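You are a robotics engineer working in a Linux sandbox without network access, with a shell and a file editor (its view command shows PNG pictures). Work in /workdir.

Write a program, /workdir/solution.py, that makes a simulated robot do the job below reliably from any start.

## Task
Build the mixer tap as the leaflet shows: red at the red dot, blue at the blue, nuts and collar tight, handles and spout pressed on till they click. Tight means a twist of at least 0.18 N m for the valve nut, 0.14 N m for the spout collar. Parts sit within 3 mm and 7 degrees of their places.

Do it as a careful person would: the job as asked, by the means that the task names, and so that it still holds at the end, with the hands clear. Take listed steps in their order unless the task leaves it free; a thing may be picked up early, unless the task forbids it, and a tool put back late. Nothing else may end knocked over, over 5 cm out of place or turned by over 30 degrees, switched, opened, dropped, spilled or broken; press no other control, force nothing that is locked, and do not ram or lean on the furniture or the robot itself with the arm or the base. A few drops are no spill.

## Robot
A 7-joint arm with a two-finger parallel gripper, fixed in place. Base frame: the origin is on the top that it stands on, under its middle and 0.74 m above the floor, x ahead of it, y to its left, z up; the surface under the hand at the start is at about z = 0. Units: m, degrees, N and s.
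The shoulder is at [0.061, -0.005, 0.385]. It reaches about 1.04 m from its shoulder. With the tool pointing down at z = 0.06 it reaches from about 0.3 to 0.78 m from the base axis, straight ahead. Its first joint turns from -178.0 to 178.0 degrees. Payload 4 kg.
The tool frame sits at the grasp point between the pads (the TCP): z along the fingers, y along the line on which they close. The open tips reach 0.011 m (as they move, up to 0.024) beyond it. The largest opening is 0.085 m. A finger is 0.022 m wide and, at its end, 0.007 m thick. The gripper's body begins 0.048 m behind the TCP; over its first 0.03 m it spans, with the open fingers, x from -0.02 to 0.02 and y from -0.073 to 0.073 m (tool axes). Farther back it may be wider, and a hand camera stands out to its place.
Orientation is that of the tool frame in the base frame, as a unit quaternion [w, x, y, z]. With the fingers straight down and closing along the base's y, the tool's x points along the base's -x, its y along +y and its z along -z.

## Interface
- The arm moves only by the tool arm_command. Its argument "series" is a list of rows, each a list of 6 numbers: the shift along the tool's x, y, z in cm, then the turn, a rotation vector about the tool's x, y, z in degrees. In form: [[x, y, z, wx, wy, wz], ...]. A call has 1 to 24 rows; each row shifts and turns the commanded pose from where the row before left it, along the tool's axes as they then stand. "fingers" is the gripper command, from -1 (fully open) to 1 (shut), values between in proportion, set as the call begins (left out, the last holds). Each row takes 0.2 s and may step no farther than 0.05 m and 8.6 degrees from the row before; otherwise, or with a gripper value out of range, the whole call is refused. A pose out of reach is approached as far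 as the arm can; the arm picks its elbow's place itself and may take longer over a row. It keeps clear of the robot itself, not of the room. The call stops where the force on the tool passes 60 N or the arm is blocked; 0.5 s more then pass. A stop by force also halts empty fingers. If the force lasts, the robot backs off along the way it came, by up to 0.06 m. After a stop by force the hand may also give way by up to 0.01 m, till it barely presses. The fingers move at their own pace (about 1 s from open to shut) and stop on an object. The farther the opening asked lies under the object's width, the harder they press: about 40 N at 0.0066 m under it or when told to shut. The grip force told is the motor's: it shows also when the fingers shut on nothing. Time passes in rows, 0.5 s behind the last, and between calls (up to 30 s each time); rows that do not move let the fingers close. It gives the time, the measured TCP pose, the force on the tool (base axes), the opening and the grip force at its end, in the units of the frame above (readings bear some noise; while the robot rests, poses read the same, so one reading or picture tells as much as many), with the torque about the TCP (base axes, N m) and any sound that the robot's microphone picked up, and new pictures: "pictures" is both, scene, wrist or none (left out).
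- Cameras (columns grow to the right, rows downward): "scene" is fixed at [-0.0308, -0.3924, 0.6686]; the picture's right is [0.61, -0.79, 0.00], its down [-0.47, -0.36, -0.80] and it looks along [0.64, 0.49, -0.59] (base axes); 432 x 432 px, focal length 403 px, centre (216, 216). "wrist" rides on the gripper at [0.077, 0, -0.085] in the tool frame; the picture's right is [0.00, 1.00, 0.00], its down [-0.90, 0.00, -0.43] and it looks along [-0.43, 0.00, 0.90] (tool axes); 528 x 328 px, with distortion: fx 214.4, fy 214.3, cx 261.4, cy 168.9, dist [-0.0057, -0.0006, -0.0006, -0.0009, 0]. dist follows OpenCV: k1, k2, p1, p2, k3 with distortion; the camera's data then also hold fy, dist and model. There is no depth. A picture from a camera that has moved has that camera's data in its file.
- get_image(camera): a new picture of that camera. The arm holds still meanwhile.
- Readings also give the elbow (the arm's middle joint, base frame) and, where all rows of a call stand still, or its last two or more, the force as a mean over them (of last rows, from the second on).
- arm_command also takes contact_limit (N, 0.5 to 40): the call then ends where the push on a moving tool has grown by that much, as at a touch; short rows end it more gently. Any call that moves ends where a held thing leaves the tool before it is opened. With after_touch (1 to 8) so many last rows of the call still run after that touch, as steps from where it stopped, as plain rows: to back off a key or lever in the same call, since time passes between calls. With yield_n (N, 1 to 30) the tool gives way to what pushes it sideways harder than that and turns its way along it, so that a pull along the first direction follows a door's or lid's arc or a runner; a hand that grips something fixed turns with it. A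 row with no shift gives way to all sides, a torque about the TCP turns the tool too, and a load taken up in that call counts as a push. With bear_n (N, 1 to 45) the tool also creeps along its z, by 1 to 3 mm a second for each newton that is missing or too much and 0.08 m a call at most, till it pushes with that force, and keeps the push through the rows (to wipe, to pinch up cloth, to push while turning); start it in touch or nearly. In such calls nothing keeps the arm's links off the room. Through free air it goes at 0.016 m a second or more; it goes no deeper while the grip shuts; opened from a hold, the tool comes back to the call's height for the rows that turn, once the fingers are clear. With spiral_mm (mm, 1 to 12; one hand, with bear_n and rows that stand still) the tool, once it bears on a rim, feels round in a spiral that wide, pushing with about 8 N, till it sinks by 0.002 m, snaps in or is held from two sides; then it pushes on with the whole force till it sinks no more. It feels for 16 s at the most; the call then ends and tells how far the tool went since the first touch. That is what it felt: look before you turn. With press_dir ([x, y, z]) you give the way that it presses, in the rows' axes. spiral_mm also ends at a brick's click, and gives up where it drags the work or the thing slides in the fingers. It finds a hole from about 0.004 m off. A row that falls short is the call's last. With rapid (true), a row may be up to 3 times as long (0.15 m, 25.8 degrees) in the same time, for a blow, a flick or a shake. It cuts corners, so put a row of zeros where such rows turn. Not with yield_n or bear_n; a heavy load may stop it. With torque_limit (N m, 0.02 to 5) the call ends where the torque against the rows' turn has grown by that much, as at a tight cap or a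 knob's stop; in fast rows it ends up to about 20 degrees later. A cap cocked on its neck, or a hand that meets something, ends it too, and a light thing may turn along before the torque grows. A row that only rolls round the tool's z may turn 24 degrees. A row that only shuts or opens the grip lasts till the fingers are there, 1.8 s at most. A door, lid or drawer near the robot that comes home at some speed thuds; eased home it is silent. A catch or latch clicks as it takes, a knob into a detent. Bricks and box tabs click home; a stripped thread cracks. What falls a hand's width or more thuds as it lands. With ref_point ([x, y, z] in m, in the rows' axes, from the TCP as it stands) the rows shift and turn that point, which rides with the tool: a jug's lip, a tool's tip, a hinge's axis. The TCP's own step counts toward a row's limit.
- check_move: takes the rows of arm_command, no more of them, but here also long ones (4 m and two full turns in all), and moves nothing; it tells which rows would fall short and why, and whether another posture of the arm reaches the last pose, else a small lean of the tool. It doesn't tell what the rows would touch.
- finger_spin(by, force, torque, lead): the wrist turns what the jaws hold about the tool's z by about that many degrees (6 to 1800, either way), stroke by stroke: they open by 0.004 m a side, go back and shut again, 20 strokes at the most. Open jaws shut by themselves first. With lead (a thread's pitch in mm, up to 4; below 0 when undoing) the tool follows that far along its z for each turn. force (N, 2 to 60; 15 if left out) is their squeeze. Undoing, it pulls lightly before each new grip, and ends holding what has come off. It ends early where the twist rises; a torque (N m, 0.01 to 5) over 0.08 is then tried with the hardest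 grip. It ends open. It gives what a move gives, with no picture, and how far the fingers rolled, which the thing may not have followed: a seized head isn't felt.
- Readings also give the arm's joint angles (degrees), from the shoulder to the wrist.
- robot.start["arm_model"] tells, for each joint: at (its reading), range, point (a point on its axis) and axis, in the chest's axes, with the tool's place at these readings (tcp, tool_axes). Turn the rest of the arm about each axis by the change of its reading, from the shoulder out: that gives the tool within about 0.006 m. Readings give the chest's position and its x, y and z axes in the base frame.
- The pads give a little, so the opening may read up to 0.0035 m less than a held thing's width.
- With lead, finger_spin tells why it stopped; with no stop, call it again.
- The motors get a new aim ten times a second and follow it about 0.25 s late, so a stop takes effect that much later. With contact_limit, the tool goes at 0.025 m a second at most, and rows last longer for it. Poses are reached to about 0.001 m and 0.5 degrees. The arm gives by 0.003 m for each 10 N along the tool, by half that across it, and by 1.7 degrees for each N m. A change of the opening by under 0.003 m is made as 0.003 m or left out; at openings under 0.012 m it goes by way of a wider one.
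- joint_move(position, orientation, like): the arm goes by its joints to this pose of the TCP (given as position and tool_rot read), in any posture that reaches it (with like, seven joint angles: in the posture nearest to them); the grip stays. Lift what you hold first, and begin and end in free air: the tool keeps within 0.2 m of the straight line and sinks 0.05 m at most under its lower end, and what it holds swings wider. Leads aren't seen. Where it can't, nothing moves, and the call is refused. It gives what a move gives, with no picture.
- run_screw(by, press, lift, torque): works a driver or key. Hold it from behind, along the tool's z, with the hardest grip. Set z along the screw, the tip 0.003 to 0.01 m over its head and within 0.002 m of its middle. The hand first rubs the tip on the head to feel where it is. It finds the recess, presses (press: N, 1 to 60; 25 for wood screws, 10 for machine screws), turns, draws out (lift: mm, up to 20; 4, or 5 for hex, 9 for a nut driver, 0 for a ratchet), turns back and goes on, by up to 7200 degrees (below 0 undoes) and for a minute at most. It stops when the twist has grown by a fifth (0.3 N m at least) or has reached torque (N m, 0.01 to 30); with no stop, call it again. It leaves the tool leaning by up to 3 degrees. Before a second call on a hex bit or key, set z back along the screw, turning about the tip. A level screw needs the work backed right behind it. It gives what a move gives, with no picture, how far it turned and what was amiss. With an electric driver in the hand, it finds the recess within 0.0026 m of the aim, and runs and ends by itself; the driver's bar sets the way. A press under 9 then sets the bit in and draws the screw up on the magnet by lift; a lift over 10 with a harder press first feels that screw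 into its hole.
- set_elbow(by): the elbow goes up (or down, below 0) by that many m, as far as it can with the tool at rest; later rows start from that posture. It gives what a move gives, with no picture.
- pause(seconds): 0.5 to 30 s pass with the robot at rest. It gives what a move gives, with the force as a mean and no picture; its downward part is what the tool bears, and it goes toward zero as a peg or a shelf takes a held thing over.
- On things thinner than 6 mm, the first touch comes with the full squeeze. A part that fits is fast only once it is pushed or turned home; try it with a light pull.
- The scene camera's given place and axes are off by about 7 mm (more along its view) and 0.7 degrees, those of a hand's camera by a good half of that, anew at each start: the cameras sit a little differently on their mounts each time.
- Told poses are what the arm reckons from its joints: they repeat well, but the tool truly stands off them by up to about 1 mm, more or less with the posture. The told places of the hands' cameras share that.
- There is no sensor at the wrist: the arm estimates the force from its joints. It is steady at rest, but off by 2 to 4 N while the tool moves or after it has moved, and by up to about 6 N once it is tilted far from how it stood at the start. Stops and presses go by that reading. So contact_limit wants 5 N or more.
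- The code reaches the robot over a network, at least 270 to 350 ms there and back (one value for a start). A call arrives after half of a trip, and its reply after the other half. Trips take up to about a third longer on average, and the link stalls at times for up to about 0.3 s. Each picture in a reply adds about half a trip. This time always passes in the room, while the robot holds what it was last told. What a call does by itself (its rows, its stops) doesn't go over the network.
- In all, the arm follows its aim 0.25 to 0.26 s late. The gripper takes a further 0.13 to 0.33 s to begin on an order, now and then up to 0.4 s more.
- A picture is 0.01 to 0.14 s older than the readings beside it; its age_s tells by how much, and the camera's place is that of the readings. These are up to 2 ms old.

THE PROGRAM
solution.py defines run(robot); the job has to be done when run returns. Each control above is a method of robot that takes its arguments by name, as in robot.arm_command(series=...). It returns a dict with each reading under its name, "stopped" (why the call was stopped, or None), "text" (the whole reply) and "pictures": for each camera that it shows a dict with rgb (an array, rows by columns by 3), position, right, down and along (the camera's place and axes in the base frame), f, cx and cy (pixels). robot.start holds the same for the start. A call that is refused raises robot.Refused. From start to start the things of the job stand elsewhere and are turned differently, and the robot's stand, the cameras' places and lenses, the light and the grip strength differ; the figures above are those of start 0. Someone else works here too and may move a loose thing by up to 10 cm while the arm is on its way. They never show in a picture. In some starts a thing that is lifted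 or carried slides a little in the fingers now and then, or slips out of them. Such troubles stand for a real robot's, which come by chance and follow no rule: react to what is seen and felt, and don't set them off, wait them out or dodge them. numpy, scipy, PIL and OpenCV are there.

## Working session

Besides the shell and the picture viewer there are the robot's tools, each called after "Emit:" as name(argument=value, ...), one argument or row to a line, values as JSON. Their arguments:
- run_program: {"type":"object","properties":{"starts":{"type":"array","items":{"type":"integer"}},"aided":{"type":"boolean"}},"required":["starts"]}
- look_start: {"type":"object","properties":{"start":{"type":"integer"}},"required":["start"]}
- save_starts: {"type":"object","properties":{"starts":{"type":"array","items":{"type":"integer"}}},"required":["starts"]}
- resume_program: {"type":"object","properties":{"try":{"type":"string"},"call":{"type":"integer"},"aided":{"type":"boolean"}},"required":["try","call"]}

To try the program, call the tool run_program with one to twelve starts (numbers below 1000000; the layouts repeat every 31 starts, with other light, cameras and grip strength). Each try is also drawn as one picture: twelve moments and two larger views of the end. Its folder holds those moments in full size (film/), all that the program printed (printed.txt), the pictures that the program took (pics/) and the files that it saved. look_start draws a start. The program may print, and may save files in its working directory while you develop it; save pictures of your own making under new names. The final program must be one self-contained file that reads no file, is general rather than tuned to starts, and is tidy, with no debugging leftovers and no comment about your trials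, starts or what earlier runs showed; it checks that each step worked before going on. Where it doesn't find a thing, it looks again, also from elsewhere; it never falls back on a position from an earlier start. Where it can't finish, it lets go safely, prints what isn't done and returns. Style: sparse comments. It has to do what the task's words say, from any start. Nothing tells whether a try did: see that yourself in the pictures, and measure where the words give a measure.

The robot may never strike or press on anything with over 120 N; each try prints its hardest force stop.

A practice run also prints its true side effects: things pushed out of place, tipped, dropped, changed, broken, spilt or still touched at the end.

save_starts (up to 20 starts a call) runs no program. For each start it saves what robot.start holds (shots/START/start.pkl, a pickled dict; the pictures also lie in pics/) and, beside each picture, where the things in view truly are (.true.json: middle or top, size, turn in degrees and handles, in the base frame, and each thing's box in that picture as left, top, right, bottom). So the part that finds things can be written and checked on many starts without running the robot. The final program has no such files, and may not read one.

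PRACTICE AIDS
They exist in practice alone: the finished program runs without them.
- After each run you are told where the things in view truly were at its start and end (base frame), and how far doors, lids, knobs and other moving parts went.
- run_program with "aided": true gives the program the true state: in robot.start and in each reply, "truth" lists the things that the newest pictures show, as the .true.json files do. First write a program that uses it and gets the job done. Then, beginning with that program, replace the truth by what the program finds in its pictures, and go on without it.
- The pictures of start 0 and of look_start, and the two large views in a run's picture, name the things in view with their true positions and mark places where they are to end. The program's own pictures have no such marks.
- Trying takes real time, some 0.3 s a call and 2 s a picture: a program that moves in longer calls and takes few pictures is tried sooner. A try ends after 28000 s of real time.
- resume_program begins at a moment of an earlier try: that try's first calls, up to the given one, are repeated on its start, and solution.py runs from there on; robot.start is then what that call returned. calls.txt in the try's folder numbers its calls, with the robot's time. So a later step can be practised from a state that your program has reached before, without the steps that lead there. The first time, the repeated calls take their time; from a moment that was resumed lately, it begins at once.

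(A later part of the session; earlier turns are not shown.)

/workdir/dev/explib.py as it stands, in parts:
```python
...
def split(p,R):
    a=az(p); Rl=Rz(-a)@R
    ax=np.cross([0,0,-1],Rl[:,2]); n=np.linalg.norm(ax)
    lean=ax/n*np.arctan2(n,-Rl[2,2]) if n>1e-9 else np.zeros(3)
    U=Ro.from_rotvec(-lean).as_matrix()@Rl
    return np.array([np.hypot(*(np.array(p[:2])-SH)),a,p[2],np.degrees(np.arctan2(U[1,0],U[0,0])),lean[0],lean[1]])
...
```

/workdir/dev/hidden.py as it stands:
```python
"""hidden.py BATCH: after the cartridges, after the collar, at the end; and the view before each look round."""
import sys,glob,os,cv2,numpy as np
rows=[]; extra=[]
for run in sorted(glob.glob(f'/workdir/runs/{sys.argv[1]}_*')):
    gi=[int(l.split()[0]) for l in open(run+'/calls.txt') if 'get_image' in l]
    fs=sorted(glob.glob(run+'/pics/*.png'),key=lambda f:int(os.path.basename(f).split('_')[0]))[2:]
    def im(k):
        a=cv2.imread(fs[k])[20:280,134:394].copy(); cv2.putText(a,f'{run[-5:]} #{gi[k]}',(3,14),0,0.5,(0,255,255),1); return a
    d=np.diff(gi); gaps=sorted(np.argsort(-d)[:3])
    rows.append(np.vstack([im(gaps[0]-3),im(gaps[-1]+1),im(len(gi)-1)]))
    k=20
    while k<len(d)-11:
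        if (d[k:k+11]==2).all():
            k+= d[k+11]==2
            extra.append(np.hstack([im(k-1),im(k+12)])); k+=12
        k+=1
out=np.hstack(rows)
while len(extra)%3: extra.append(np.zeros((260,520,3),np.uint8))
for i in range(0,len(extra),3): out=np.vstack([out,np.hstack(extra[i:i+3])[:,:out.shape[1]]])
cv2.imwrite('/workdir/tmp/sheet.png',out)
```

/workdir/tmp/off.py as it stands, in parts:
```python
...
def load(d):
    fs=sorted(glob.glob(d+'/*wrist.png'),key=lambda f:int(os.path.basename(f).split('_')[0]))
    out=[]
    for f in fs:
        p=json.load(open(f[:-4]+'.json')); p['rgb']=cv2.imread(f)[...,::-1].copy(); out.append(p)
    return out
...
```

View /workdir/runs/059_start50035/film.png

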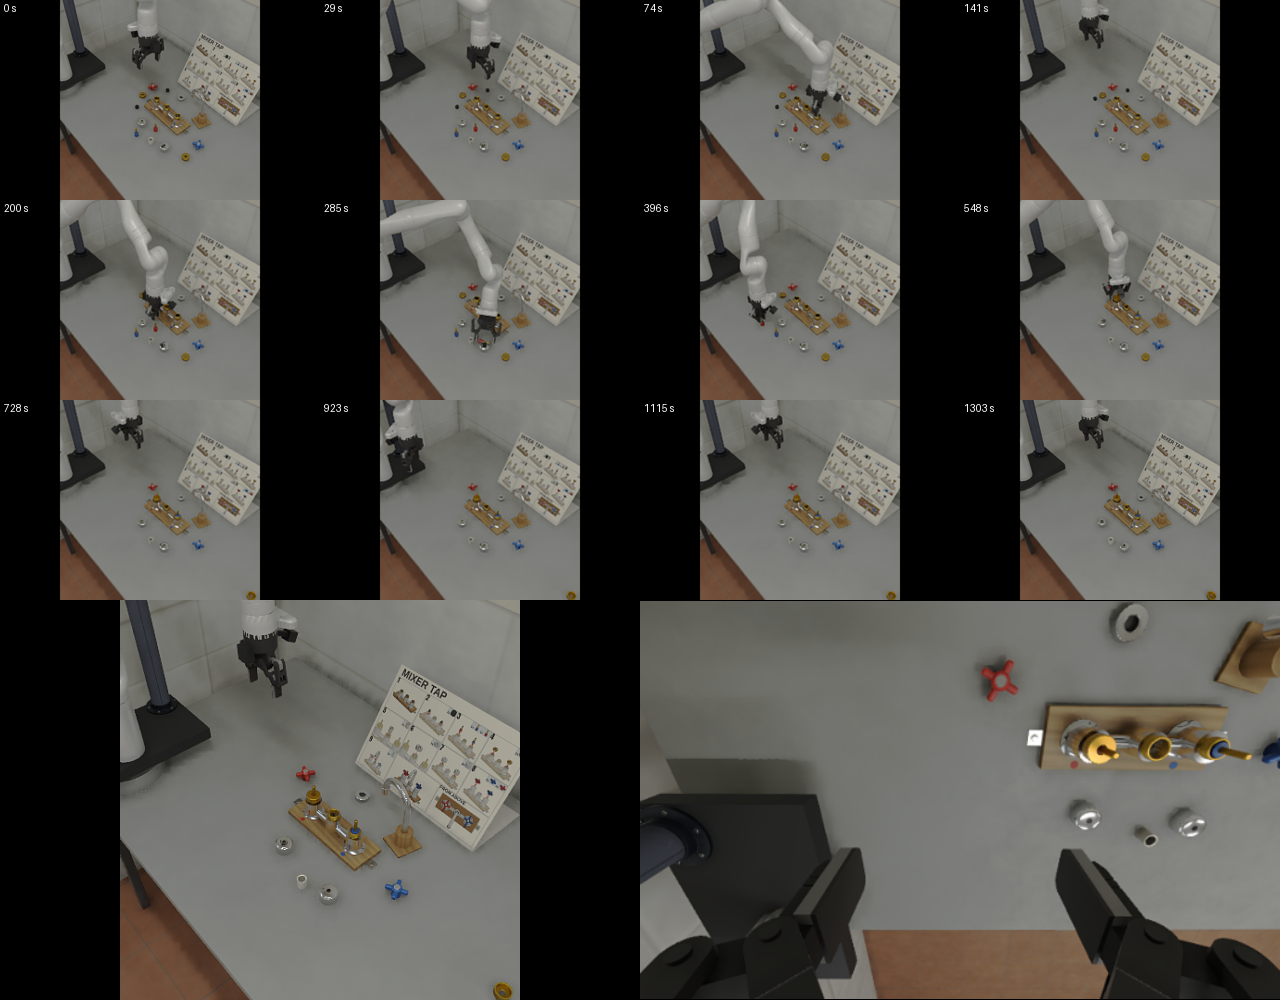

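```bash
cd /workdir && ls runs/059_start50035 runs/059_start50035/film; grep get_image runs/059_start50035/calls.txt | awk '{printf "%s ", $1}'
```

```text
runs/059_start50035:
calls.txt
film
film.png
pics
printed.txt
solution.py

runs/059_start50035/film:
00_0s.png
01_29s.png
02_74s.png
03_141s.png
04_200s.png
05_285s.png
06_396s.png
07_548s.png
08_728s.png
09_923s.png
10_1115s.png
11_1303s.png
1 2 5 7 9 11 13 15 17 19 21 23 25 27 29 31 33 36 39 42 45 51 53 55 57 59 61 63 65 67 69 71 73 76 79 82 93 96 99 107 110 113 120 122 124 126 128 130 132 134 136 138 140 142 145 148 151 160 162 164 166 168 170 172 174 176 178 180 182 185 188 192 202 205 213 216 219 228 232 235 240 317 321 324 331 333 335 337 339 341 343 345 347 349 351 353 355 357 359 361 363 365 367 369 371 373 375 377 379 381 383 385 387 389 391 393 395 397 399 401 403 406 408 410 412 415 417 419 421 423 425 427 429 431 433 435 437 439 441 443 445 447 449 451 453 456 458 460 462 465 467 469 471 473 475 477 479 481 483 485 487 489 491 493 495 497 499 501 504 507 509 511 513 516 518 520 522 524 526 528 530 532 534 536 538 540 542 544 546 548 550 552 555 558 560 562 564 567 569 571 573 575 577 579 581 583 585 587 589 591 593 595 597 599 601 603 
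```

```bash
cd /workdir && cat src/50_arm.py | sed -n 1,170p; python - <<'EOF'
import glob,os,cv2,json,numpy as np
run='runs/059_start50035'
gi=[int(l.split()[0]) for l in open(run+'/calls.txt') if 'get_image' in l]
fs=sorted(glob.glob(run+'/pics/*.png'),key=lambda f:int(os.path.basename(f).split('_')[0]))[2:]
for c in [321]+list(range(331,379,2)):
    f=fs[gi.index(c)]; j=json.load(open(f[:-3]+'json')); im=cv2.imread(f); h=cv2.cvtColor(im,cv2.COLOR_BGR2HSV)
    m=((h[...,0]>19)&(h[...,0]<30)&(h[...,1]>170)).astype(np.uint8)
    n,l,s,ce=cv2.connectedComponentsWithStats(m)
    out=[]
    for k in range(1,n):
        if s[k,4]>60:
            d=np.array(j['along'])+np.array(j['right'])*(ce[k,0]-j['cx'])/j['f']+np.array(j['down'])*(ce[k,1]-j['cy'])/j['f']
            p=np.array(j['position']); q=p+d*(0.01-p[2])/d[2]
            if q[0]>0.76: out.append(np.round(q[:2],3))
    print(c,out)
EOF
sed -n 318,332p runs/059_start50035/calls.txt
```

```text
# ---------------------------------------------------------------- the arm

SHOULDER = np.array([0.06, 0.0, 0.385])
UPPER_ARM, FOREARM, WRIST_TO_TCP = 0.4208, 0.3143, 0.3095


def polar(tool):
    """A tool pose as radius, azimuth and height about the shoulder, then roll and lean."""
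    azimuth = heading(tool.p - SHOULDER)
    R = turn(UP, -azimuth) @ tool.R
    lean = unit(np.cross(-UP, R[:, 2])) * angle_between(-UP, R[:, 2])
    roll = heading((turn(lean, -1) @ R)[:, 0])
    return np.array([np.hypot(*(tool.p - SHOULDER)[:2]), azimuth, tool.p[2], roll, lean[0], lean[1]])


def from_polar(c):
    return standing(SHOULDER, 0, c[1]) @ hanging((c[0], 0), c[2], c[3]).turned([c[4], c[5], 0], 1)


def line(start, end, step=0.047, angle=8.2):
    """Poses that lead straight from start to end."""
    distance, total = start.gap(end)
    count = max(1, int(np.ceil(max(distance / step, total / angle))))
    spin = Rotation.from_matrix(end.R @ start.R.T).as_rotvec(degrees=True)
    return [start.turned(spin, t).shifted(t * (end.p - start.p)) for t in np.arange(1, count + 1) / count]


def arc(start, end, step=0.048):
    """Poses that lead round the shoulder from one polar pose to another."""
    d = end - start
    length = np.linalg.norm([d[0], np.radians(d[1]) * max(start[0], end[0]), d[2]])
    count = max(1, int(length / step), int(abs(d[1] + d[3]) / 8.6))
    while True:
        poses = [from_polar(start + t * d) for t in np.linspace(0, 1, count + 1)]
        if (np.array([a.gap(b) for a, b in zip(poses, poses[1:])]) < (step, 8.4)).all():
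            return poses[1:]
        count += 1


def through(corners, step=0.047, angle=8.2):
    return [pose for a, b in zip(corners, corners[1:]) for pose in line(a, b, step, angle)]


def strain(tool):
    """How awkward a pose is for the arm with its elbow up; infinite if it is out of reach."""
    wrist = tool.p - WRIST_TO_TCP * tool.R[:, 2] - SHOULDER
    stretch = np.linalg.norm(wrist)
    if not 0.25 < stretch < 0.732:
        return np.inf
    side = unit(np.cross(UP, wrist))
    along = (UPPER_ARM ** 2 - FOREARM ** 2 + stretch ** 2) / (2 * stretch)
    elbow = along * unit(wrist) + np.sqrt(UPPER_ARM ** 2 - along ** 2) * np.cross(unit(wrist), side)
    bend = angle_between(wrist - elbow, tool.R[:, 2])
    swivel = abs(heading([tool.R[:, 2] @ np.cross(side, unit(wrist - elbow)), tool.R[:, 2] @ side]))
    if bend > 115:
        return np.inf
    excess = [(stretch - 0.7) / 0.02, (0.28 - stretch) / 0.02, (bend - 104) / 8, (12 - bend) / 12,
              min(swivel - 45, 90) / 45, (abs(polar(tool)[3]) - 135) / 30]
    return float((np.maximum(excess, 0) ** 2).sum())


class Arm:
    """The robot's calls in terms of poses. aim is the commanded pose, tool the measured one,
    and facing the azimuth of the work."""

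    def __init__(self, robot):
        self.robot, self.clicks = robot, 0
        self.take(robot.start)
        self.aim, self.facing = self.tool, polar(self.tool)[1]

    def take(self, reading):
        w, x, y, z = reading["tool_rot"]
        self.tool = Pose(reading["position"], Rotation.from_quat([x, y, z, w]).as_matrix())
        self.opening, self.joints = reading["width"], np.array(reading["joint angles"])
        self.reading = reading
        self.clicks += any("snap" in row for row in reading["text"].splitlines() if row.startswith("heard"))

    def rows(self, poses):
        return [np.r_[100 * a.into(b.p), Rotation.from_matrix(a.R.T @ b.R).as_rotvec(degrees=True)].tolist()
                for a, b in zip([self.aim] + poses, poses)]

    def send(self, poses, opening=None, **options):
        """Moves through the poses; gives the reason if it ended early."""
        if opening is not None:
            options["fingers"] = float(np.clip(1 - 2 * opening / FULL_OPENING, -1, 1))
        for first in range(0, len(poses), 24):
            batch = poses[first:first + 24]
            self.take(self.robot.arm_command(series=self.rows(batch), **options))
            stop = self.reading["stopped"] or ("out of reach" if "out of reach" in self.reading["text"] else None)
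            if stop:
                way = unit(batch[-1].p - self.aim.p)
                on_line = self.aim.shifted(way * (way @ (self.tool.p - self.aim.p)))
                self.aim = on_line if "row's line" in stop else self.tool
                return stop
            self.aim = batch[-1]
        return None

    def grip(self, opening):
        self.send([self.aim], opening)

    def twist(self):
        return self.reading["ft_torque"][2]

    def polar(self):
        """Where the tool is; the last joint tells on which side of a half turn the roll lies."""
        c = polar(self.aim)
        c[3] = self.joints[6] + wrap(c[3] - self.joints[6])
        return c

    def rolled(self, angle, step, shift):
        """Poses that turn the hand about its own axis, counterclockwise seen from above, while it shifts."""
        count, axis = max(1, int(np.ceil(abs(angle) / step))), -self.aim.R[:, 2]
        return [self.aim.turned(axis, t * angle).shifted(t * shift) for t in np.arange(1, count + 1) / count]

    def reaches(self, poses):
        stride = -(-len(poses) // 24)
        return "fall short" not in self.robot.check_move(series=self.rows(poses[::-stride][::-1]))["text"]

    def move(self, poses, opening=None, **options):
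        stop = self.send(poses, opening, **options)
        if stop:
            raise Trouble(stop)

    def settle(self, target, tolerance=0.0005):
        """Brings the measured pose onto target. Tiny steps stick, so each goes by way of a short rise."""
        for _ in range(3):
            error = target.p - self.tool.p
            if np.hypot(*error[:2]) < tolerance and abs(error[2]) < 0.001 and self.tool.gap(target)[1] < 0.6:
                return
            goal = Pose(self.aim.p + error, target.R @ self.tool.R.T @ self.aim.R)
            self.move(through([self.aim, goal.shifted(0.004 * UP), goal, goal]))

    def raise_elbow(self, allowed=30):
        if abs(self.joints[2]) > allowed:
            self.take(self.robot.set_elbow(by=0.3))
            self.aim = self.tool

    def unwind(self):
        """Takes up the usual posture, high over the table, if the shoulder or the wrist has turned over."""
        self.aim = self.tool
        if abs(self.joints[0] - polar(self.tool)[1]) > 90 or abs(self.joints[4]) > 120:
            home = from_polar([0.45, self.facing, 0.37, 0, 0, 0])
            x, y, z, w = Rotation.from_matrix(home.R).as_quat().tolist()
            self.send(line(self.aim, self.aim.at_height(home.p[2])))
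            with suppress(self.robot.Refused):
                self.take(self.robot.joint_move(position=home.p.tolist(), orientation=[w, x, y, z],
                                                like=[self.facing, 20, 0, 80, 0, 80, 0]))
            self.aim = self.tool

    def feel(self, shift, limit=5):
        """Moves slowly until something is touched; tells whether it was."""
        stop = self.send(line(self.aim, self.aim.shifted(shift), 0.003), contact_limit=limit)
        if stop and "force on the tool changed" not in stop:
            raise Trouble(stop)
        return bool(stop)

    def bear(self, force):
        """Pushes straight down."""
        self.send([self.aim] * 8, bear_n=force, press_dir=(-UP @ self.aim.R).tolist())
        self.aim = self.tool


321 [array([0.799, 0.181])]
331 []
333 []
335 [array([1.08 , 0.239])]
337 [array([1.089, 0.241])]
339 [array([1.087, 0.242])]
341 []
343 []
345 [array([1.076, 0.255]), array([1.096, 0.253])]
347 [array([1.076, 0.258])]
349 [array([1.074, 0.26 ])]
351 []
353 []
355 []
357 []
359 [array([1.078, 0.24 ])]
361 [array([1.089, 0.239])]
363 [array([1.086, 0.242])]
365 []
367 []
369 [array([1.076, 0.255]), array([1.096, 0.253])]
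371 [array([1.075, 0.258])]
373 [array([1.074, 0.26 ])]
375 []
377 []
318 599.3 s check_move
319 600.4 s arm_command
320 604.6 s arm_command
321 605.0 s get_image
322 608.7 s arm_command
323 610.3 s arm_command
324 610.8 s get_image
325 612.6 s arm_command
326 613.0 s check_move
327 615.1 s arm_command
328 616.7 s arm_command
329 618.4 s arm_command
330 623.1 s arm_command
331 623.4 s get_image
332 625.5 s arm_command
```

```bash
cd /workdir && python dev/hidden.py 059 && python -c "
import cv2
a=cv2.imread('tmp/sheet.png'); cv2.imwrite('tmp/sheet.png',a[:1300])"
```

```text
(no output)
```

View /workdir/tmp/sheet.png

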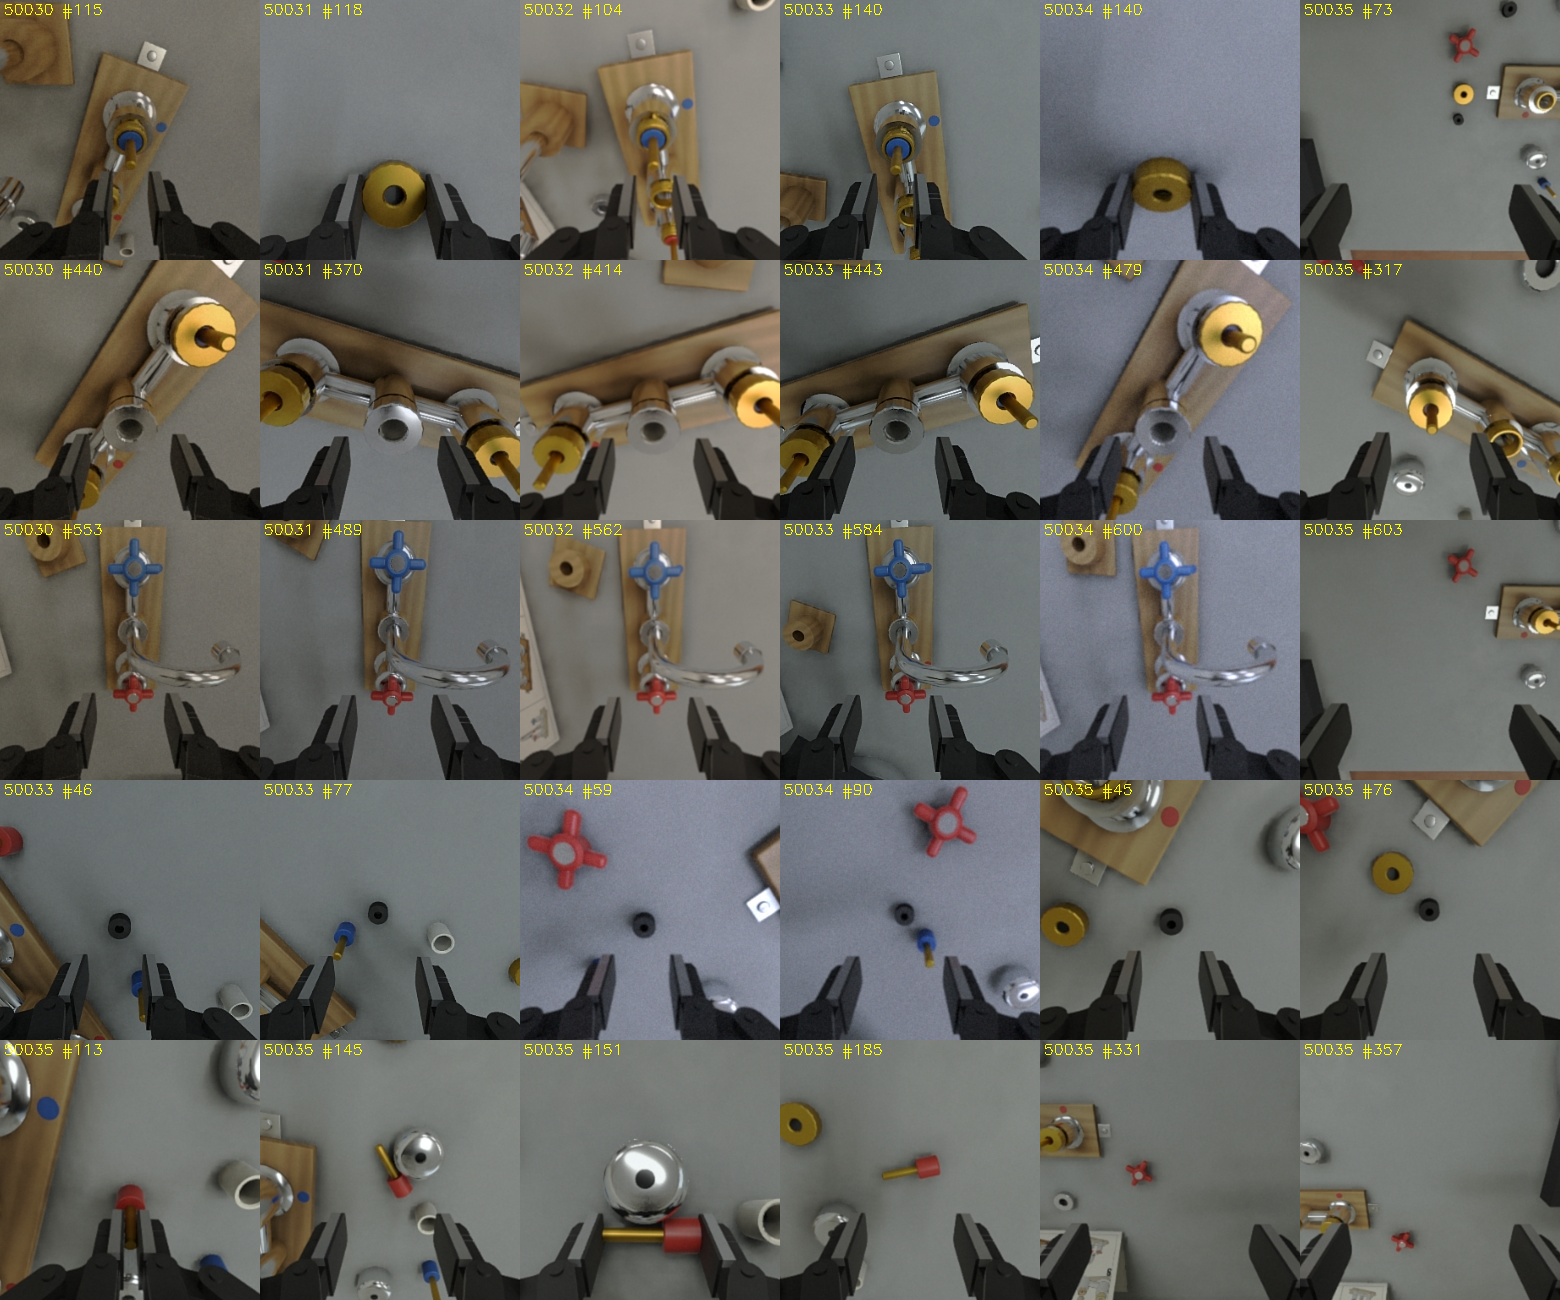

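```bash
cd /workdir && cp solution.py /tmp/solution_keep.py && cat > solution.py <<'EOF'
def run(robot):
    r = robot.start
    print({k: r[k] for k in ("t", "position", "tool_rot", "width", "stopped") if k in r})
    for _ in range(5):
        r = robot.get_image(camera="wrist")
        print(r.get("t"), [(x["centre"], x.get("tilt")) for x in r.get("truth", []) if "nut" in x["name"]])
EOF
python - <<'EOF'
import glob,os,json
run='/workdir/runs/059_start50035'
gi=[int(l.split()[0]) for l in open(run+'/calls.txt') if 'get_image' in l]
fs=sorted(glob.glob(run+'/pics/*.png'),key=lambda f:int(os.path.basename(f).split('_')[0]))[2:]
j=json.load(open(fs[gi.index(324)][:-3]+'json')); print({k:j[k] for k in ('position','right','down','along')})
EOF
```

```text
{'position': [0.8545, 0.1911, 0.1233], 'right': [0.1721, -0.9851, -0.0027], 'down': [-0.9486, -0.1664, 0.2692], 'along': [-0.2656, -0.0437, -0.9631]}
```

Emit:
resume_program(
  try="059_start50035",
  call=327,
  aided=true,
)

```text
start 50035: the program ran to its end; ended at 618 s after 5 calls; force stops 0; side effects: none; picture: runs/060_start50035/film.png
truly, at the start (base frame, m): seat seal middle [0.43, 0.404, 0.007], turned 36.0 degrees; red cartridge middle [0.593, 0.179, 0.027], turned 117.0 degrees; valve shroud middle [0.522, 0.154, 0.014], turned 102.0 degrees; seat seal middle [0.419, 0.202, 0.007], turned 91.0 degrees; blue cartridge middle [0.557, 0.092, 0.027], turned 44.0 degrees; valve shroud middle [0.698, 0.141, 0.014], turned 9.0 degrees; spout bush middle [0.633, 0.117, 0.014], turned 180.0 degrees; valve nut middle [0.37, 0.278, 0.007], turned -77.0 degrees; red tap handle middle [0.365, 0.354, 0.014], turned -119.0 degrees; valve nut middle [0.795, 0.18, 0.007], turned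 135.0 degrees; blue tap handle middle [0.792, 0.263, 0.014], turned -153.0 degrees; spout collar middle [0.521, 0.419, 0.007], turned 160.0 degrees; swan spout middle [0.654, 0.394, 0.089], turned -103.0 degrees; spout block middle [0.7, 0.383, 0.024], turned -13.0 degrees
truly, at the end (base frame, m): 
{'t': 615.1, 'position': [0.7866, 0.1847, 0.1623], 'tool_rot': [-0.009, 0.991, 0.094, 0.089], 'width': 0.0228, 'stopped': 'stopped in row 6: the held thing left the tool; the commanded pose is now the measured one'}
None [([0.485, 0.28, 0.071], 0), ([1.09, 0.244, 0.011], 164)]
None []
None []
None []
None []
```

```bash
cd /workdir && cp bak/final_058.py solution.py && md5sum solution.py /tmp/solution_keep.py
```

```text
fdeb8885b7b524df04bab77815eadf9e  solution.py
fdeb8885b7b524df04bab77815eadf9e  /tmp/solution_keep.py
```

Emit:
run_program(
  starts=[50036,50037,50038,50039,50040,50041],
)

```text
start 50036: the program ran to its end; ended at 1033 s after 582 calls; force stops 0; side effects: none; picture: runs/061_start50036/film.png
truly, at the start (base frame, m): seat seal middle [0.337, 0.169, 0.007], turned 169.0 degrees; red cartridge middle [0.739, 0.482, 0.027], turned -88.0 degrees; valve shroud middle [0.493, 0.18, 0.014], turned 161.0 degrees; seat seal middle [0.643, 0.159, 0.007], turned -123.0 degrees; blue cartridge middle [0.214, 0.484, 0.027], turned 73.0 degrees; valve shroud middle [0.732, 0.395, 0.014], turned 69.0 degrees; spout bush middle [0.252, 0.33, 0.014], turned -54.0 degrees; valve nut middle [0.266, 0.071, 0.007], turned 59.0 degrees; red tap handle middle [0.238, 0.237, 0.014], turned 151.0 degrees; valve nut middle [0.72, 0.253, 0.007], turned 116.0 degrees; blue tap handle middle [0.652, 0.361, 0.014], turned 174.0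 degrees; spout collar middle [0.383, 0.394, 0.007], turned -105.0 degrees; swan spout middle [0.494, 0.404, 0.089], turned -93.0 degrees; spout block middle [0.541, 0.402, 0.024], turned -3.0 degrees; leaflet middle [0.463, 0.571, 0.133], turned 0.0 degrees
truly, at the end (base frame, m): valve shroud middle [0.386, 0.28, 0.074], turned -139.0 degrees; valve shroud middle [0.535, 0.28, 0.074], turned 69.0 degrees; red tap handle middle [0.385, 0.28, 0.104], turned -180.0 degrees; blue tap handle middle [0.536, 0.28, 0.104], turned 179.0 degrees; spout collar middle [0.46, 0.28, 0.071], turned -155.0 degrees; swan spout middle [0.461, 0.234, 0.129], turned 1.0 degrees; spout block middle [0.541, 0.404, 0.024], turned -2.0 degrees; leaflet middle [0.463, 0.571, 0.133], turned 0.0 degrees
Trying the bush again: stopped in row 4: the held thing left the tool; the commanded pose is now the measured one.
The tap is built.

start 50037: the program ran to its end; ended at 1134 s after 640 calls; force stops 0; side effects: none; picture: runs/061_start50037/film.png
truly, at the start (base frame, m): seat seal middle [0.488, 0.193, 0.007], turned -164.0 degrees; red cartridge middle [0.704, 0.034, 0.027], turned -37.0 degrees; valve shroud middle [0.474, 0.024, 0.014], turned -17.0 degrees; seat seal middle [0.842, 0.254, 0.007], turned -94.0 degrees; blue cartridge middle [0.168, 0.186, 0.027], turned 17.0 degrees; valve shroud middle [0.838, 0.373, 0.014], turned 97.0 degrees; spout bush middle [0.332, 0.407, 0.014], turned -107.0 degrees; valve nut middle [0.284, 0.219, 0.007], turned 107.0 degrees; red tap handle middle [0.283, 0.304, 0.014], turned 9.0 degrees; valve nut middle [0.701, 0.204, 0.007], turned -68.0 degrees; blue tap handle middle [0.662, 0.399, 0.014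], turned -2.0 degrees; spout collar middle [0.406, 0.395, 0.007], turned 103.0 degrees; swan spout middle [0.527, 0.401, 0.089], turned -102.0 degrees; spout block middle [0.574, 0.391, 0.024], turned -12.0 degrees
truly, at the end (base frame, m): valve shroud middle [0.436, 0.28, 0.074], turned 23.0 degrees; valve shroud middle [0.586, 0.28, 0.074], turned -116.0 degrees; red tap handle middle [0.435, 0.28, 0.104], turned 0.0 degrees; blue tap handle middle [0.585, 0.28, 0.104], turned 0.0 degrees; spout collar middle [0.51, 0.28, 0.071], turned 74.0 degrees; swan spout middle [0.51, 0.234, 0.129], turned 0.0 degrees; spout block middle [0.574, 0.391, 0.024], turned -12.0 degrees; leaflet middle [0.481, 0.609, 0.133], turned 1.0 degrees
Trying the shroud again: stopped in row 17: the held thing left the tool; the commanded pose is now the measured one.
The tap is built.

start 50038: the program ran to its end; ended at 1730 s after 811 calls; force stops 0; side effects: none; picture: runs/061_start50038/film.png
truly, at the start (base frame, m): seat seal middle [0.14, 0.235, 0.007], turned -34.0 degrees; red cartridge middle [0.624, 0.02, 0.027], turned -159.0 degrees; valve shroud middle [0.415, -0.037, 0.014], turned -100.0 degrees; seat seal middle [0.566, 0.09, 0.007], turned -154.0 degrees; blue cartridge middle [0.42, 0.101, 0.027], turned -175.0 degrees; valve shroud middle [0.746, 0.245, 0.014], turned 61.0 degrees; spout bush middle [0.289, 0.238, 0.014], turned 176.0 degrees; valve nut middle [0.214, 0.211, 0.007], turned 154.0 degrees; red tap handle middle [0.288, 0.344, 0.014], turned -14.0 degrees; valve nut middle [0.865, 0.259, 0.007], turned -19.0 degrees; blue tap handle middle [0.62, 0.28, 0.014], turned -92.0 degrees; spout collar middle [0.364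, 0.281, 0.007], turned 28.0 degrees; swan spout middle [0.415, 0.308, 0.089], turned -62.0 degrees
truly, at the end (base frame, m): red cartridge middle [0.386, 0.179, 0.081], turned -130.0 degrees; valve shroud middle [0.386, 0.18, 0.074], turned -61.0 degrees; blue cartridge middle [0.535, 0.18, 0.081], turned -149.0 degrees; valve shroud middle [0.485, 0.063, 0.022], turned 109.0 degrees; spout bush middle [0.46, 0.179, 0.061], turned 135.0 degrees; red tap handle middle [0.288, 0.344, 0.014], turned -14.0 degrees; valve nut middle [0.535, 0.18, 0.071], turned 11.0 degrees; blue tap handle middle [0.62, 0.28, 0.014], turned -92.0 degrees; spout collar middle [0.46, 0.18, 0.071], turned 67.0 degrees; swan spout middle [0.416, 0.356, 0.089], turned -122.0 degrees; spout block middle [0.456, 0.331, 0.024], turned 28.0 degrees; leaflet middle [0.423, 0.512, 0.133], turned -1.0 degrees
Trying the shroud again: stopped in row 7: the held thing left the tool; the commanded pose is now the measured one.
Trying the shroud again: stopped in row 16: the held thing left the tool; the commanded pose is now the measured one.
Trying the shroud again: the shroud is not where it was.
Trying the shroud again: the shroud is not where it was.
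Trying the shroud again: the hand cannot get at the shroud.
Trying the shroud again: the shroud is not where it was.
Trying the shroud again: the shroud is not where it was.
Trying the shroud again: no shroud is to be seen.
Trying the shroud again: the shroud is not where it was.
Trying the shroud again: the shroud is not where it was.
Trying the shroud again: the fingers did not get the shroud.
Stopped: the fingers did not get the shroud. Not done: shroud, red handle, blue handle, spout.

start 50039: the program ran to its end; ended at 1032 s after 559 calls; force stops 0; side effects: none; picture: runs/061_start50039/film.png
truly, at the start (base frame, m): seat seal middle [0.524, 0.097, 0.007], turned 145.0 degrees; red cartridge middle [0.407, 0.282, 0.027], turned -101.0 degrees; valve shroud middle [0.185, 0.301, 0.014], turned 173.0 degrees; seat seal middle [0.698, 0.095, 0.007], turned 153.0 degrees; blue cartridge middle [0.344, 0.098, 0.027], turned 4.0 degrees; valve shroud middle [0.726, 0.162, 0.014], turned 167.0 degrees; spout bush middle [0.511, 0.031, 0.014], turned 138.0 degrees; valve nut middle [0.353, 0.015, 0.007], turned 170.0 degrees; red tap handle middle [0.285, 0.29, 0.014], turned 9.0 degrees; valve nut middle [0.782, 0.089, 0.007], turned -165.0 degrees; blue tap handle middle [0.785, 0.321, 0.014], turned 23.0 degrees; spout collar middle [0.5, 0.359, 0.007], turned 87.0 degrees; swan spout middle [0.606, 0.311, 0.089], turned -94.0 degrees; leaflet middle [0.507, 0.506, 0.133], turned 2.0 degrees
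truly, at the end (base frame, m): valve shroud middle [0.585, 0.18, 0.074], turned 123.0 degrees; valve shroud middle [0.435, 0.18, 0.074], turned 73.0 degrees; red tap handle middle [0.435, 0.181, 0.104], turned 0.0 degrees; blue tap handle middle [0.584, 0.18, 0.104], turned -1.0 degrees; spout collar middle [0.51, 0.18, 0.071], turned -163.0 degrees; swan spout middle [0.509, 0.134, 0.129], turned -1.0 degrees; spout block middle [0.654, 0.307, 0.024], turned -5.0 degrees; leaflet middle [0.507, 0.506, 0.133], turned 2.0 degrees
Trying the shroud again: stopped in row 4: the held thing left the tool; the commanded pose is now the measured one.
The tap is built.

start 50040: the program ran to its end; ended at 882 s after 498 calls; force stops 0; side effects: none; picture: runs/061_start50040/film.png
truly, at the start (base frame, m): seat seal middle [0.587, 0.218, 0.007], turned 44.0 degrees; red cartridge middle [0.566, 0.104, 0.027], turned 44.0 degrees; valve shroud middle [0.396, 0.382, 0.014], turned 78.0 degrees; seat seal middle [0.829, 0.163, 0.007], turned 95.0 degrees; blue cartridge middle [0.56, 0.157, 0.027], turned 175.0 degrees; valve shroud middle [0.653, 0.186, 0.014], turned -176.0 degrees; spout bush middle [0.281, 0.472, 0.014], turned -100.0 degrees; valve nut middle [0.358, 0.049, 0.007], turned 122.0 degrees; red tap handle middle [0.326, 0.264, 0.014], turned -148.0 degrees; valve nut middle [0.737, 0.022, 0.007], turned 43.0 degrees; blue tap handle middle [0.771, 0.317, 0.014], turned -56.0 degrees; spout collar middle [0.481, 0.396, 0.007], turned 157.0 degrees; swan spout middle [0.587, 0.384, 0.089], turned -88.0 degrees
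truly, at the end (base frame, m): valve shroud middle [0.635, 0.28, 0.074], turned 58.0 degrees; valve shroud middle [0.485, 0.281, 0.074], turned 163.0 degrees; red tap handle middle [0.485, 0.28, 0.104], turned 180.0 degrees; blue tap handle middle [0.634, 0.28, 0.104], turned 0.0 degrees; spout collar middle [0.56, 0.28, 0.071], turned 106.0 degrees; swan spout middle [0.561, 0.234, 0.129], turned 2.0 degrees; spout block middle [0.634, 0.386, 0.024], turned 1.0 degrees; leaflet middle [0.596, 0.568, 0.133], turned -3.0 degrees
The tap is built.

start 50041: the program ran to its end; ended at 995 s after 560 calls; force stops 0; side effects: none; picture: runs/061_start50041/film.png
truly, at the start (base frame, m): seat seal middle [0.479, 0.14, 0.007], turned 11.0 degrees; red cartridge middle [0.428, 0.457, 0.027], turned -178.0 degrees; valve shroud middle [0.11, 0.407, 0.014], turned -62.0 degrees; seat seal middle [0.39, 0.132, 0.007], turned -72.0 degrees; blue cartridge middle [0.504, 0.337, 0.027], turned 34.0 degrees; valve shroud middle [0.839, 0.157, 0.014], turned -45.0 degrees; spout bush middle [0.479, 0.178, 0.014], turned 174.0 degrees; valve nut middle [0.238, 0.168, 0.007], turned 77.0 degrees; red tap handle middle [0.242, 0.376, 0.014], turned -79.0 degrees; valve nut middle [0.641, 0.057, 0.007], turned -16.0 degrees; blue tap handle middle [0.665, 0.317, 0.014], turned 28.0 degrees; spout collar middle [0.346, 0.426, 0.007], turned 118.0 degrees; swan spout middle [0.498, 0.4, 0.089], turned -90.0 degrees; leaflet middle [0.44, 0.601, 0.133], turned 2.0 degrees; spout block middle [0.545, 0.4, 0.024], turned 0.0 degrees
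truly, at the end (base frame, m): valve shroud middle [0.386, 0.28, 0.074], turned -102.0 degrees; valve shroud middle [0.535, 0.28, 0.074], turned -45.0 degrees; red tap handle middle [0.385, 0.28, 0.104], turned -90.0 degrees; blue tap handle middle [0.535, 0.28, 0.104], turned 90.0 degrees; spout collar middle [0.46, 0.28, 0.071], turned 88.0 degrees; swan spout middle [0.46, 0.234, 0.129], turned -1.0 degrees; spout block middle [0.546, 0.401, 0.024], turned -2.0 degrees; leaflet middle [0.44, 0.601, 0.133], turned 2.0 degrees
The tap is built.
```

```bash
cd /workdir && cat src/30_shot.py; grep get_image runs/061_start50038/calls.txt | awk '$1>420{printf "%s ", $1}'
```

```text
# ---------------------------------------------------------------- pictures

def camera_pose(picture):
    axes = np.c_[picture["right"], picture["down"], picture["along"]]
    return Pose(picture["position"], Rotation.from_matrix(axes).as_matrix())


class Shot:
    """A picture and its camera; mount corrects the told place, axes and focal length."""

    def __init__(self, picture, mount=None, tool=None, opening=None):
        self.picture, self.tool, self.opening = picture, tool, opening
        self.told = camera_pose(picture)
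        self.centre = np.array([picture["cx"], picture["cy"]], float)
        self.dist = np.array(picture.get("dist", np.zeros(5)), float)
        self.remount(np.zeros(7) if mount is None else mount)
        self.rgb = cv2.GaussianBlur(np.asarray(picture["rgb"], np.float32), (0, 0), 0.6)
        self.open = self._not_hand(7 if mount is None else 2)
        self.dx = cv2.Sobel(self.rgb, cv2.CV_32F, 1, 0) / 8
        self.dy = cv2.Sobel(self.rgb, cv2.CV_32F, 0, 1) / 8
        xx, xy, yy = (self.dx ** 2).sum(2), (self.dx * self.dy).sum(2), (self.dy ** 2).sum(2)
        self.grain = 3 * np.sqrt(np.median((xx + yy)[self.open > 0])) + 1.5
        scale = self.open / (xx + yy + self.grain ** 2)
        self.busy = (xx + yy) * scale
        self.edge = np.dstack([(xx - yy) * scale, 2 * xy * scale])
        pixels = self.rgb[self.open > 0][::7]
        dull = pixels[np.ptp(pixels, axis=1) <= 0.25 * pixels.max(1)]
        self.grey = np.median(dull if len(dull) > 100 else pixels, axis=0)

    def crisp(self):
        """The same view without soft shading, such as shadows."""
        fine = 128 + 3 * (self.rgb - cv2.GaussianBlur(self.rgb, (0, 0), 1.5))
        return Shot(dict(self.picture, rgb=fine), self.mount, self.tool, self.opening)

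    def remount(self, mount):
        self.mount = mount
        self.eye = self.told @ Pose(mount[:3], Rotation.from_rotvec(mount[3:6]).as_matrix())
        f = self.picture["f"]
        self.focal = np.array([f, self.picture.get("fy", f)]) * (1 + mount[6])

    def _not_hand(self, margin):
        mask = np.ones(self.rgb.shape[:2], np.uint8)
        if self.tool is not None:
            for low, high in finger_boxes(self.opening):
                corners = self.pixels(self.tool.out(lattice(*zip(low, high))))
                cv2.fillConvexPoly(mask, cv2.convexHull(np.rint(corners).astype(np.int32)), 0)
        return cv2.erode(mask, np.ones((2 * margin + 1,) * 2, np.uint8)).astype(np.float32)

    def colour(self, name, pixels):
        """How much the pixels are of a colour, against the grey of the table."""
        def ramp(value, low, high):
            return np.clip((value - low) / (high - low), 0, 1)
        r, g, b = np.moveaxis((sample(self.rgb, pixels) + 4) / (self.grey + 4), -1, 0)
        top = np.maximum(np.maximum(r, g), b)
        yellow = (g - b) / (g + b)
        warm = ramp((g - b) / np.maximum(r - b, 0.01), 0.3, 0.45)
        tint = ramp(1 - np.minimum(np.minimum(r, g), b) / top, 0.25, 0.45)
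        dark = ramp(top, 0.7, 0.5)
        return {"red": ramp((r - g) / (r + g), 0.12, 0.25) * (1 - warm),
                "blue": ramp((b - r) / (b + r), 0.1, 0.25),
                "brass": ramp(yellow, 0.15, 0.35) * warm,
                "wood": ramp(yellow, 0.06, 0.15) * warm,
                "black": dark * (1 - tint),
                "pale": (1 - dark) * (1 - tint)}[name]

    def pixels(self, points):
        q = self.eye.into(points)
        depth = np.maximum(q[..., 2], 1e-3)
        x, y = np.clip(q[..., 0] / depth, -2.5, 2.5), np.clip(q[..., 1] / depth, -2.5, 2.5)
        k1, k2, p1, p2, k3 = self.dist
        rr = x * x + y * y
        gain = 1 + rr * (k1 + rr * (k2 + rr * k3))
        return np.stack([x * gain + 2 * p1 * x * y + p2 * (rr + 2 * x * x),
                         y * gain + p1 * (rr + 2 * y * y) + 2 * p2 * x * y], -1) * self.focal + self.centre

    def normals(self, points, tangents):
        along = unit(self.pixels(points + 1e-4 * tangents) - self.pixels(points))
        return np.c_[-along[:, 1], along[:, 0]]

    def pixel_size(self, point):
        return max(self.eye.into(point)[2], 0.02) / self.focal[0]

    def sees(self, points):
        return sample(self.open, self.pixels(points)) > 0.99


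def sample(layer, pixels):
    flat = np.asarray(pixels, np.float32).reshape(-1, 2)
    block = np.pad(flat, ((0, -len(flat) % 256), (0, 0))).reshape(-1, 256, 2)
    values = cv2.remap(layer, block, None, cv2.INTER_LINEAR).reshape(-1, *layer.shape[2:])
    return values[:len(flat)].reshape(np.shape(pixels)[:-1] + layer.shape[2:])


def doubled(directions):
    """Directions at twice their angle, so that opposite ones are equal."""
    x, y = directions.T
    return np.c_[x * x - y * y, 2 * x * y]


def edge_scores(shot, shape, pose, shifts, spacing=2.0):
    """How well the picture's edges follow the outline at each shift, and how much of it is in view."""
    points, tangents = shape.outline(pose.into(shot.eye.p), spacing * shot.pixel_size(pose.p))
    points = pose.out(points)
    pixels = shot.pixels(points + shifts[:, None])
    agree = (sample(shot.edge, pixels) * doubled(shot.normals(points, tangents @ pose.R.T))).sum(2)
    return agree.mean(1), sample(shot.open, pixels).mean(1)


def search(shots, shape, poses, shifts, spacing=2.0):
    """The best of the poses, each tried at all shifts, and its score."""
    best = (poses[0], -1.0)
    for pose in poses:
        agree, seen = np.sum([edge_scores(s, shape, pose, shifts, spacing) for s in shots], axis=0)
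        scores = agree / np.maximum(seen, 0.6)
        if scores.max() > best[1]:
            best = (pose.shifted(shifts[scores.argmax()]), float(scores.max()))
    return best


def level_shifts(reach, step):
    return lattice(span(-reach, reach, step), span(-reach, reach, step), [0])


def match(shots, shape, pose):
    return search(shots, shape, [pose], np.zeros((1, 3)))[1]


def trace(shot, shape, pose, reach):
    """Pairs outline points with the picture's nearest edges: points, pixels, normals, weights."""
    points, tangents = shape.outline(pose.into(shot.eye.p), 1.5 * shot.pixel_size(pose.p))
    pixels = shot.pixels(pose.out(points))
    normals = shot.normals(pose.out(points), tangents @ pose.R.T)
    offsets = span(-reach, reach, 0.5)
    probes = pixels[:, None] + offsets[:, None] * normals[:, None]
    across = (sample(shot.dx, probes) * normals[:, None, :1] + sample(shot.dy, probes) * normals[:, None, 1:])
    slope = ndimage.gaussian_filter1d(np.linalg.norm(across, axis=2), 0.8, axis=1, mode="nearest")
    before, here, after = slope[:, :-2], slope[:, 1:-1], slope[:, 2:]
    peaks = ((here > before) & (here >= after)) * here ** 2 / (here ** 2 + (2 * shot.grain) ** 2)
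    row = np.arange(len(points))
    col = (peaks * np.exp(-(offsets[1:-1] / reach) ** 2)).argmax(1)
    a, b, c = before[row, col], here[row, col], after[row, col]
    offset = offsets[1:-1][col] + np.clip(0.25 * (c - a) / np.maximum(2 * b - a - c, 1e-6), -0.5, 0.5)
    found = pixels + offset[:, None] * normals
    return points, found, normals, peaks[row, col] * (sample(shot.open, found) > 0.99)


def evidence(shot, shape, pose):
    """Counts the outline points that lie right on an edge of their direction, against those that do not."""
    points, found, normals, weights = trace(shot, shape, pose, 2.0)
    near = np.exp(-((shot.pixels(pose.out(points)) - found) ** 2).sum(1) / 0.8)
    parallel = np.maximum((unit(sample(shot.edge, found)) * doubled(normals)).sum(1), 0) ** 4
    return (weights * near * parallel - 0.25) @ shot.sees(pose.out(points))


def misfit(shot, pose, pairs):
    points, found, normals, weights = pairs
    return ((shot.pixels(pose.out(points)) - found) * normals).sum(1) * weights


def refine(shots, shape, pose, slides=(EX, EY), spins=()):
    """Fits the pose to the edges, sliding along and spinning about the given axes only."""
    def moved(x):
        new = pose
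        for axis, angle in zip(spins, x[len(slides):]):
            new = new.turned(axis, angle)
        return new.shifted(x[:len(slides)] @ np.array(slides) / 1000)

    x = np.zeros(len(slides) + len(spins))
    for reach in (3.0, 2.0, 2.0):
        pairs = [trace(s, shape, moved(x), reach) for s in shots]

        def residuals(x):
            new = moved(x)
            return np.concatenate([misfit(s, new, p) for s, p in zip(shots, pairs)] + [0.02 * x])
        x = least_squares(residuals, x, loss="cauchy", f_scale=0.5, max_nfev=12).x
    return moved(x)


426 429 433 437 442 445 448 455 457 459 461 463 465 467 469 471 473 475 477 480 483 490 492 494 496 498 500 502 504 506 508 510 512 515 518 520 522 524 526 528 530 532 534 536 538 540 542 545 548 551 553 555 557 559 561 563 565 567 569 571 573 576 578 581 583 585 587 590 592 594 596 598 600 602 605 609 611 613 615 617 619 621 623 625 627 629 631 633 636 639 642 645 647 649 651 654 656 658 660 662 664 666 668 670 672 674 676 678 680 682 684 686 688 690 693 696 699 709 711 713 715 717 719 721 723 725 727 729 731 733 736 739 741 743 745 747 749 751 753 755 757 759 761 763 766 769 775 778 780 782 784 787 789 791 793 795 797 799 802 806 
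```

View /workdir/runs/061_start50038/film.png

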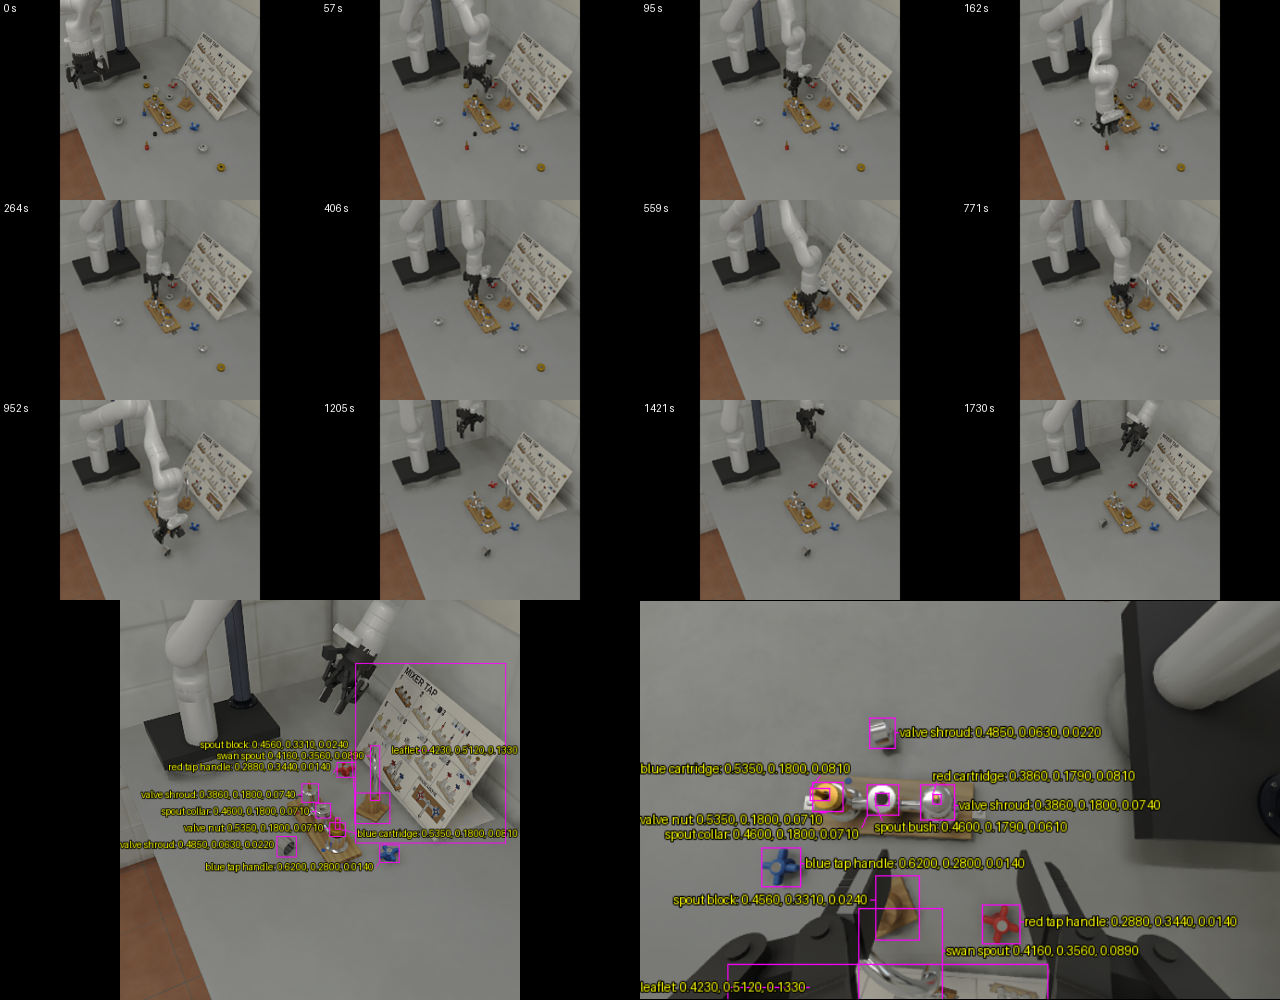

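```bash
cd /workdir && cat > tmp/crops.py <<'EOF'
import sys,glob,os,cv2,numpy as np
run='/workdir/runs/'+sys.argv[1]
gi=[int(l.split()[0]) for l in open(run+'/calls.txt') if 'get_image' in l]
fs=sorted(glob.glob(run+'/pics/*.png'),key=lambda f:int(os.path.basename(f).split('_')[0]))[2:]
ims=[]
for c in map(int,sys.argv[2:]):
    im=cv2.resize(cv2.imread(fs[gi.index(c)])[50:250,161:361],None,fx=1.5,fy=1.5,interpolation=cv2.INTER_CUBIC); cv2.putText(im,f'call {c}',(5,18),0,0.6,(0,255,255),2); ims.append(im)
while len(ims)%5: ims.append(0*ims[0])
cv2.imwrite('/workdir/tmp/sheet.png',np.vstack([np.hstack(ims[i:i+5]) for i in range(0,len(ims),5)]))
EOF
python tmp/crops.py 061_start50038 480 483 515 518 545 548 576 605 609 636 639 693 696 699 736 739 766 769 802 806
```

```text
(no output)
```

View /workdir/tmp/sheet.png

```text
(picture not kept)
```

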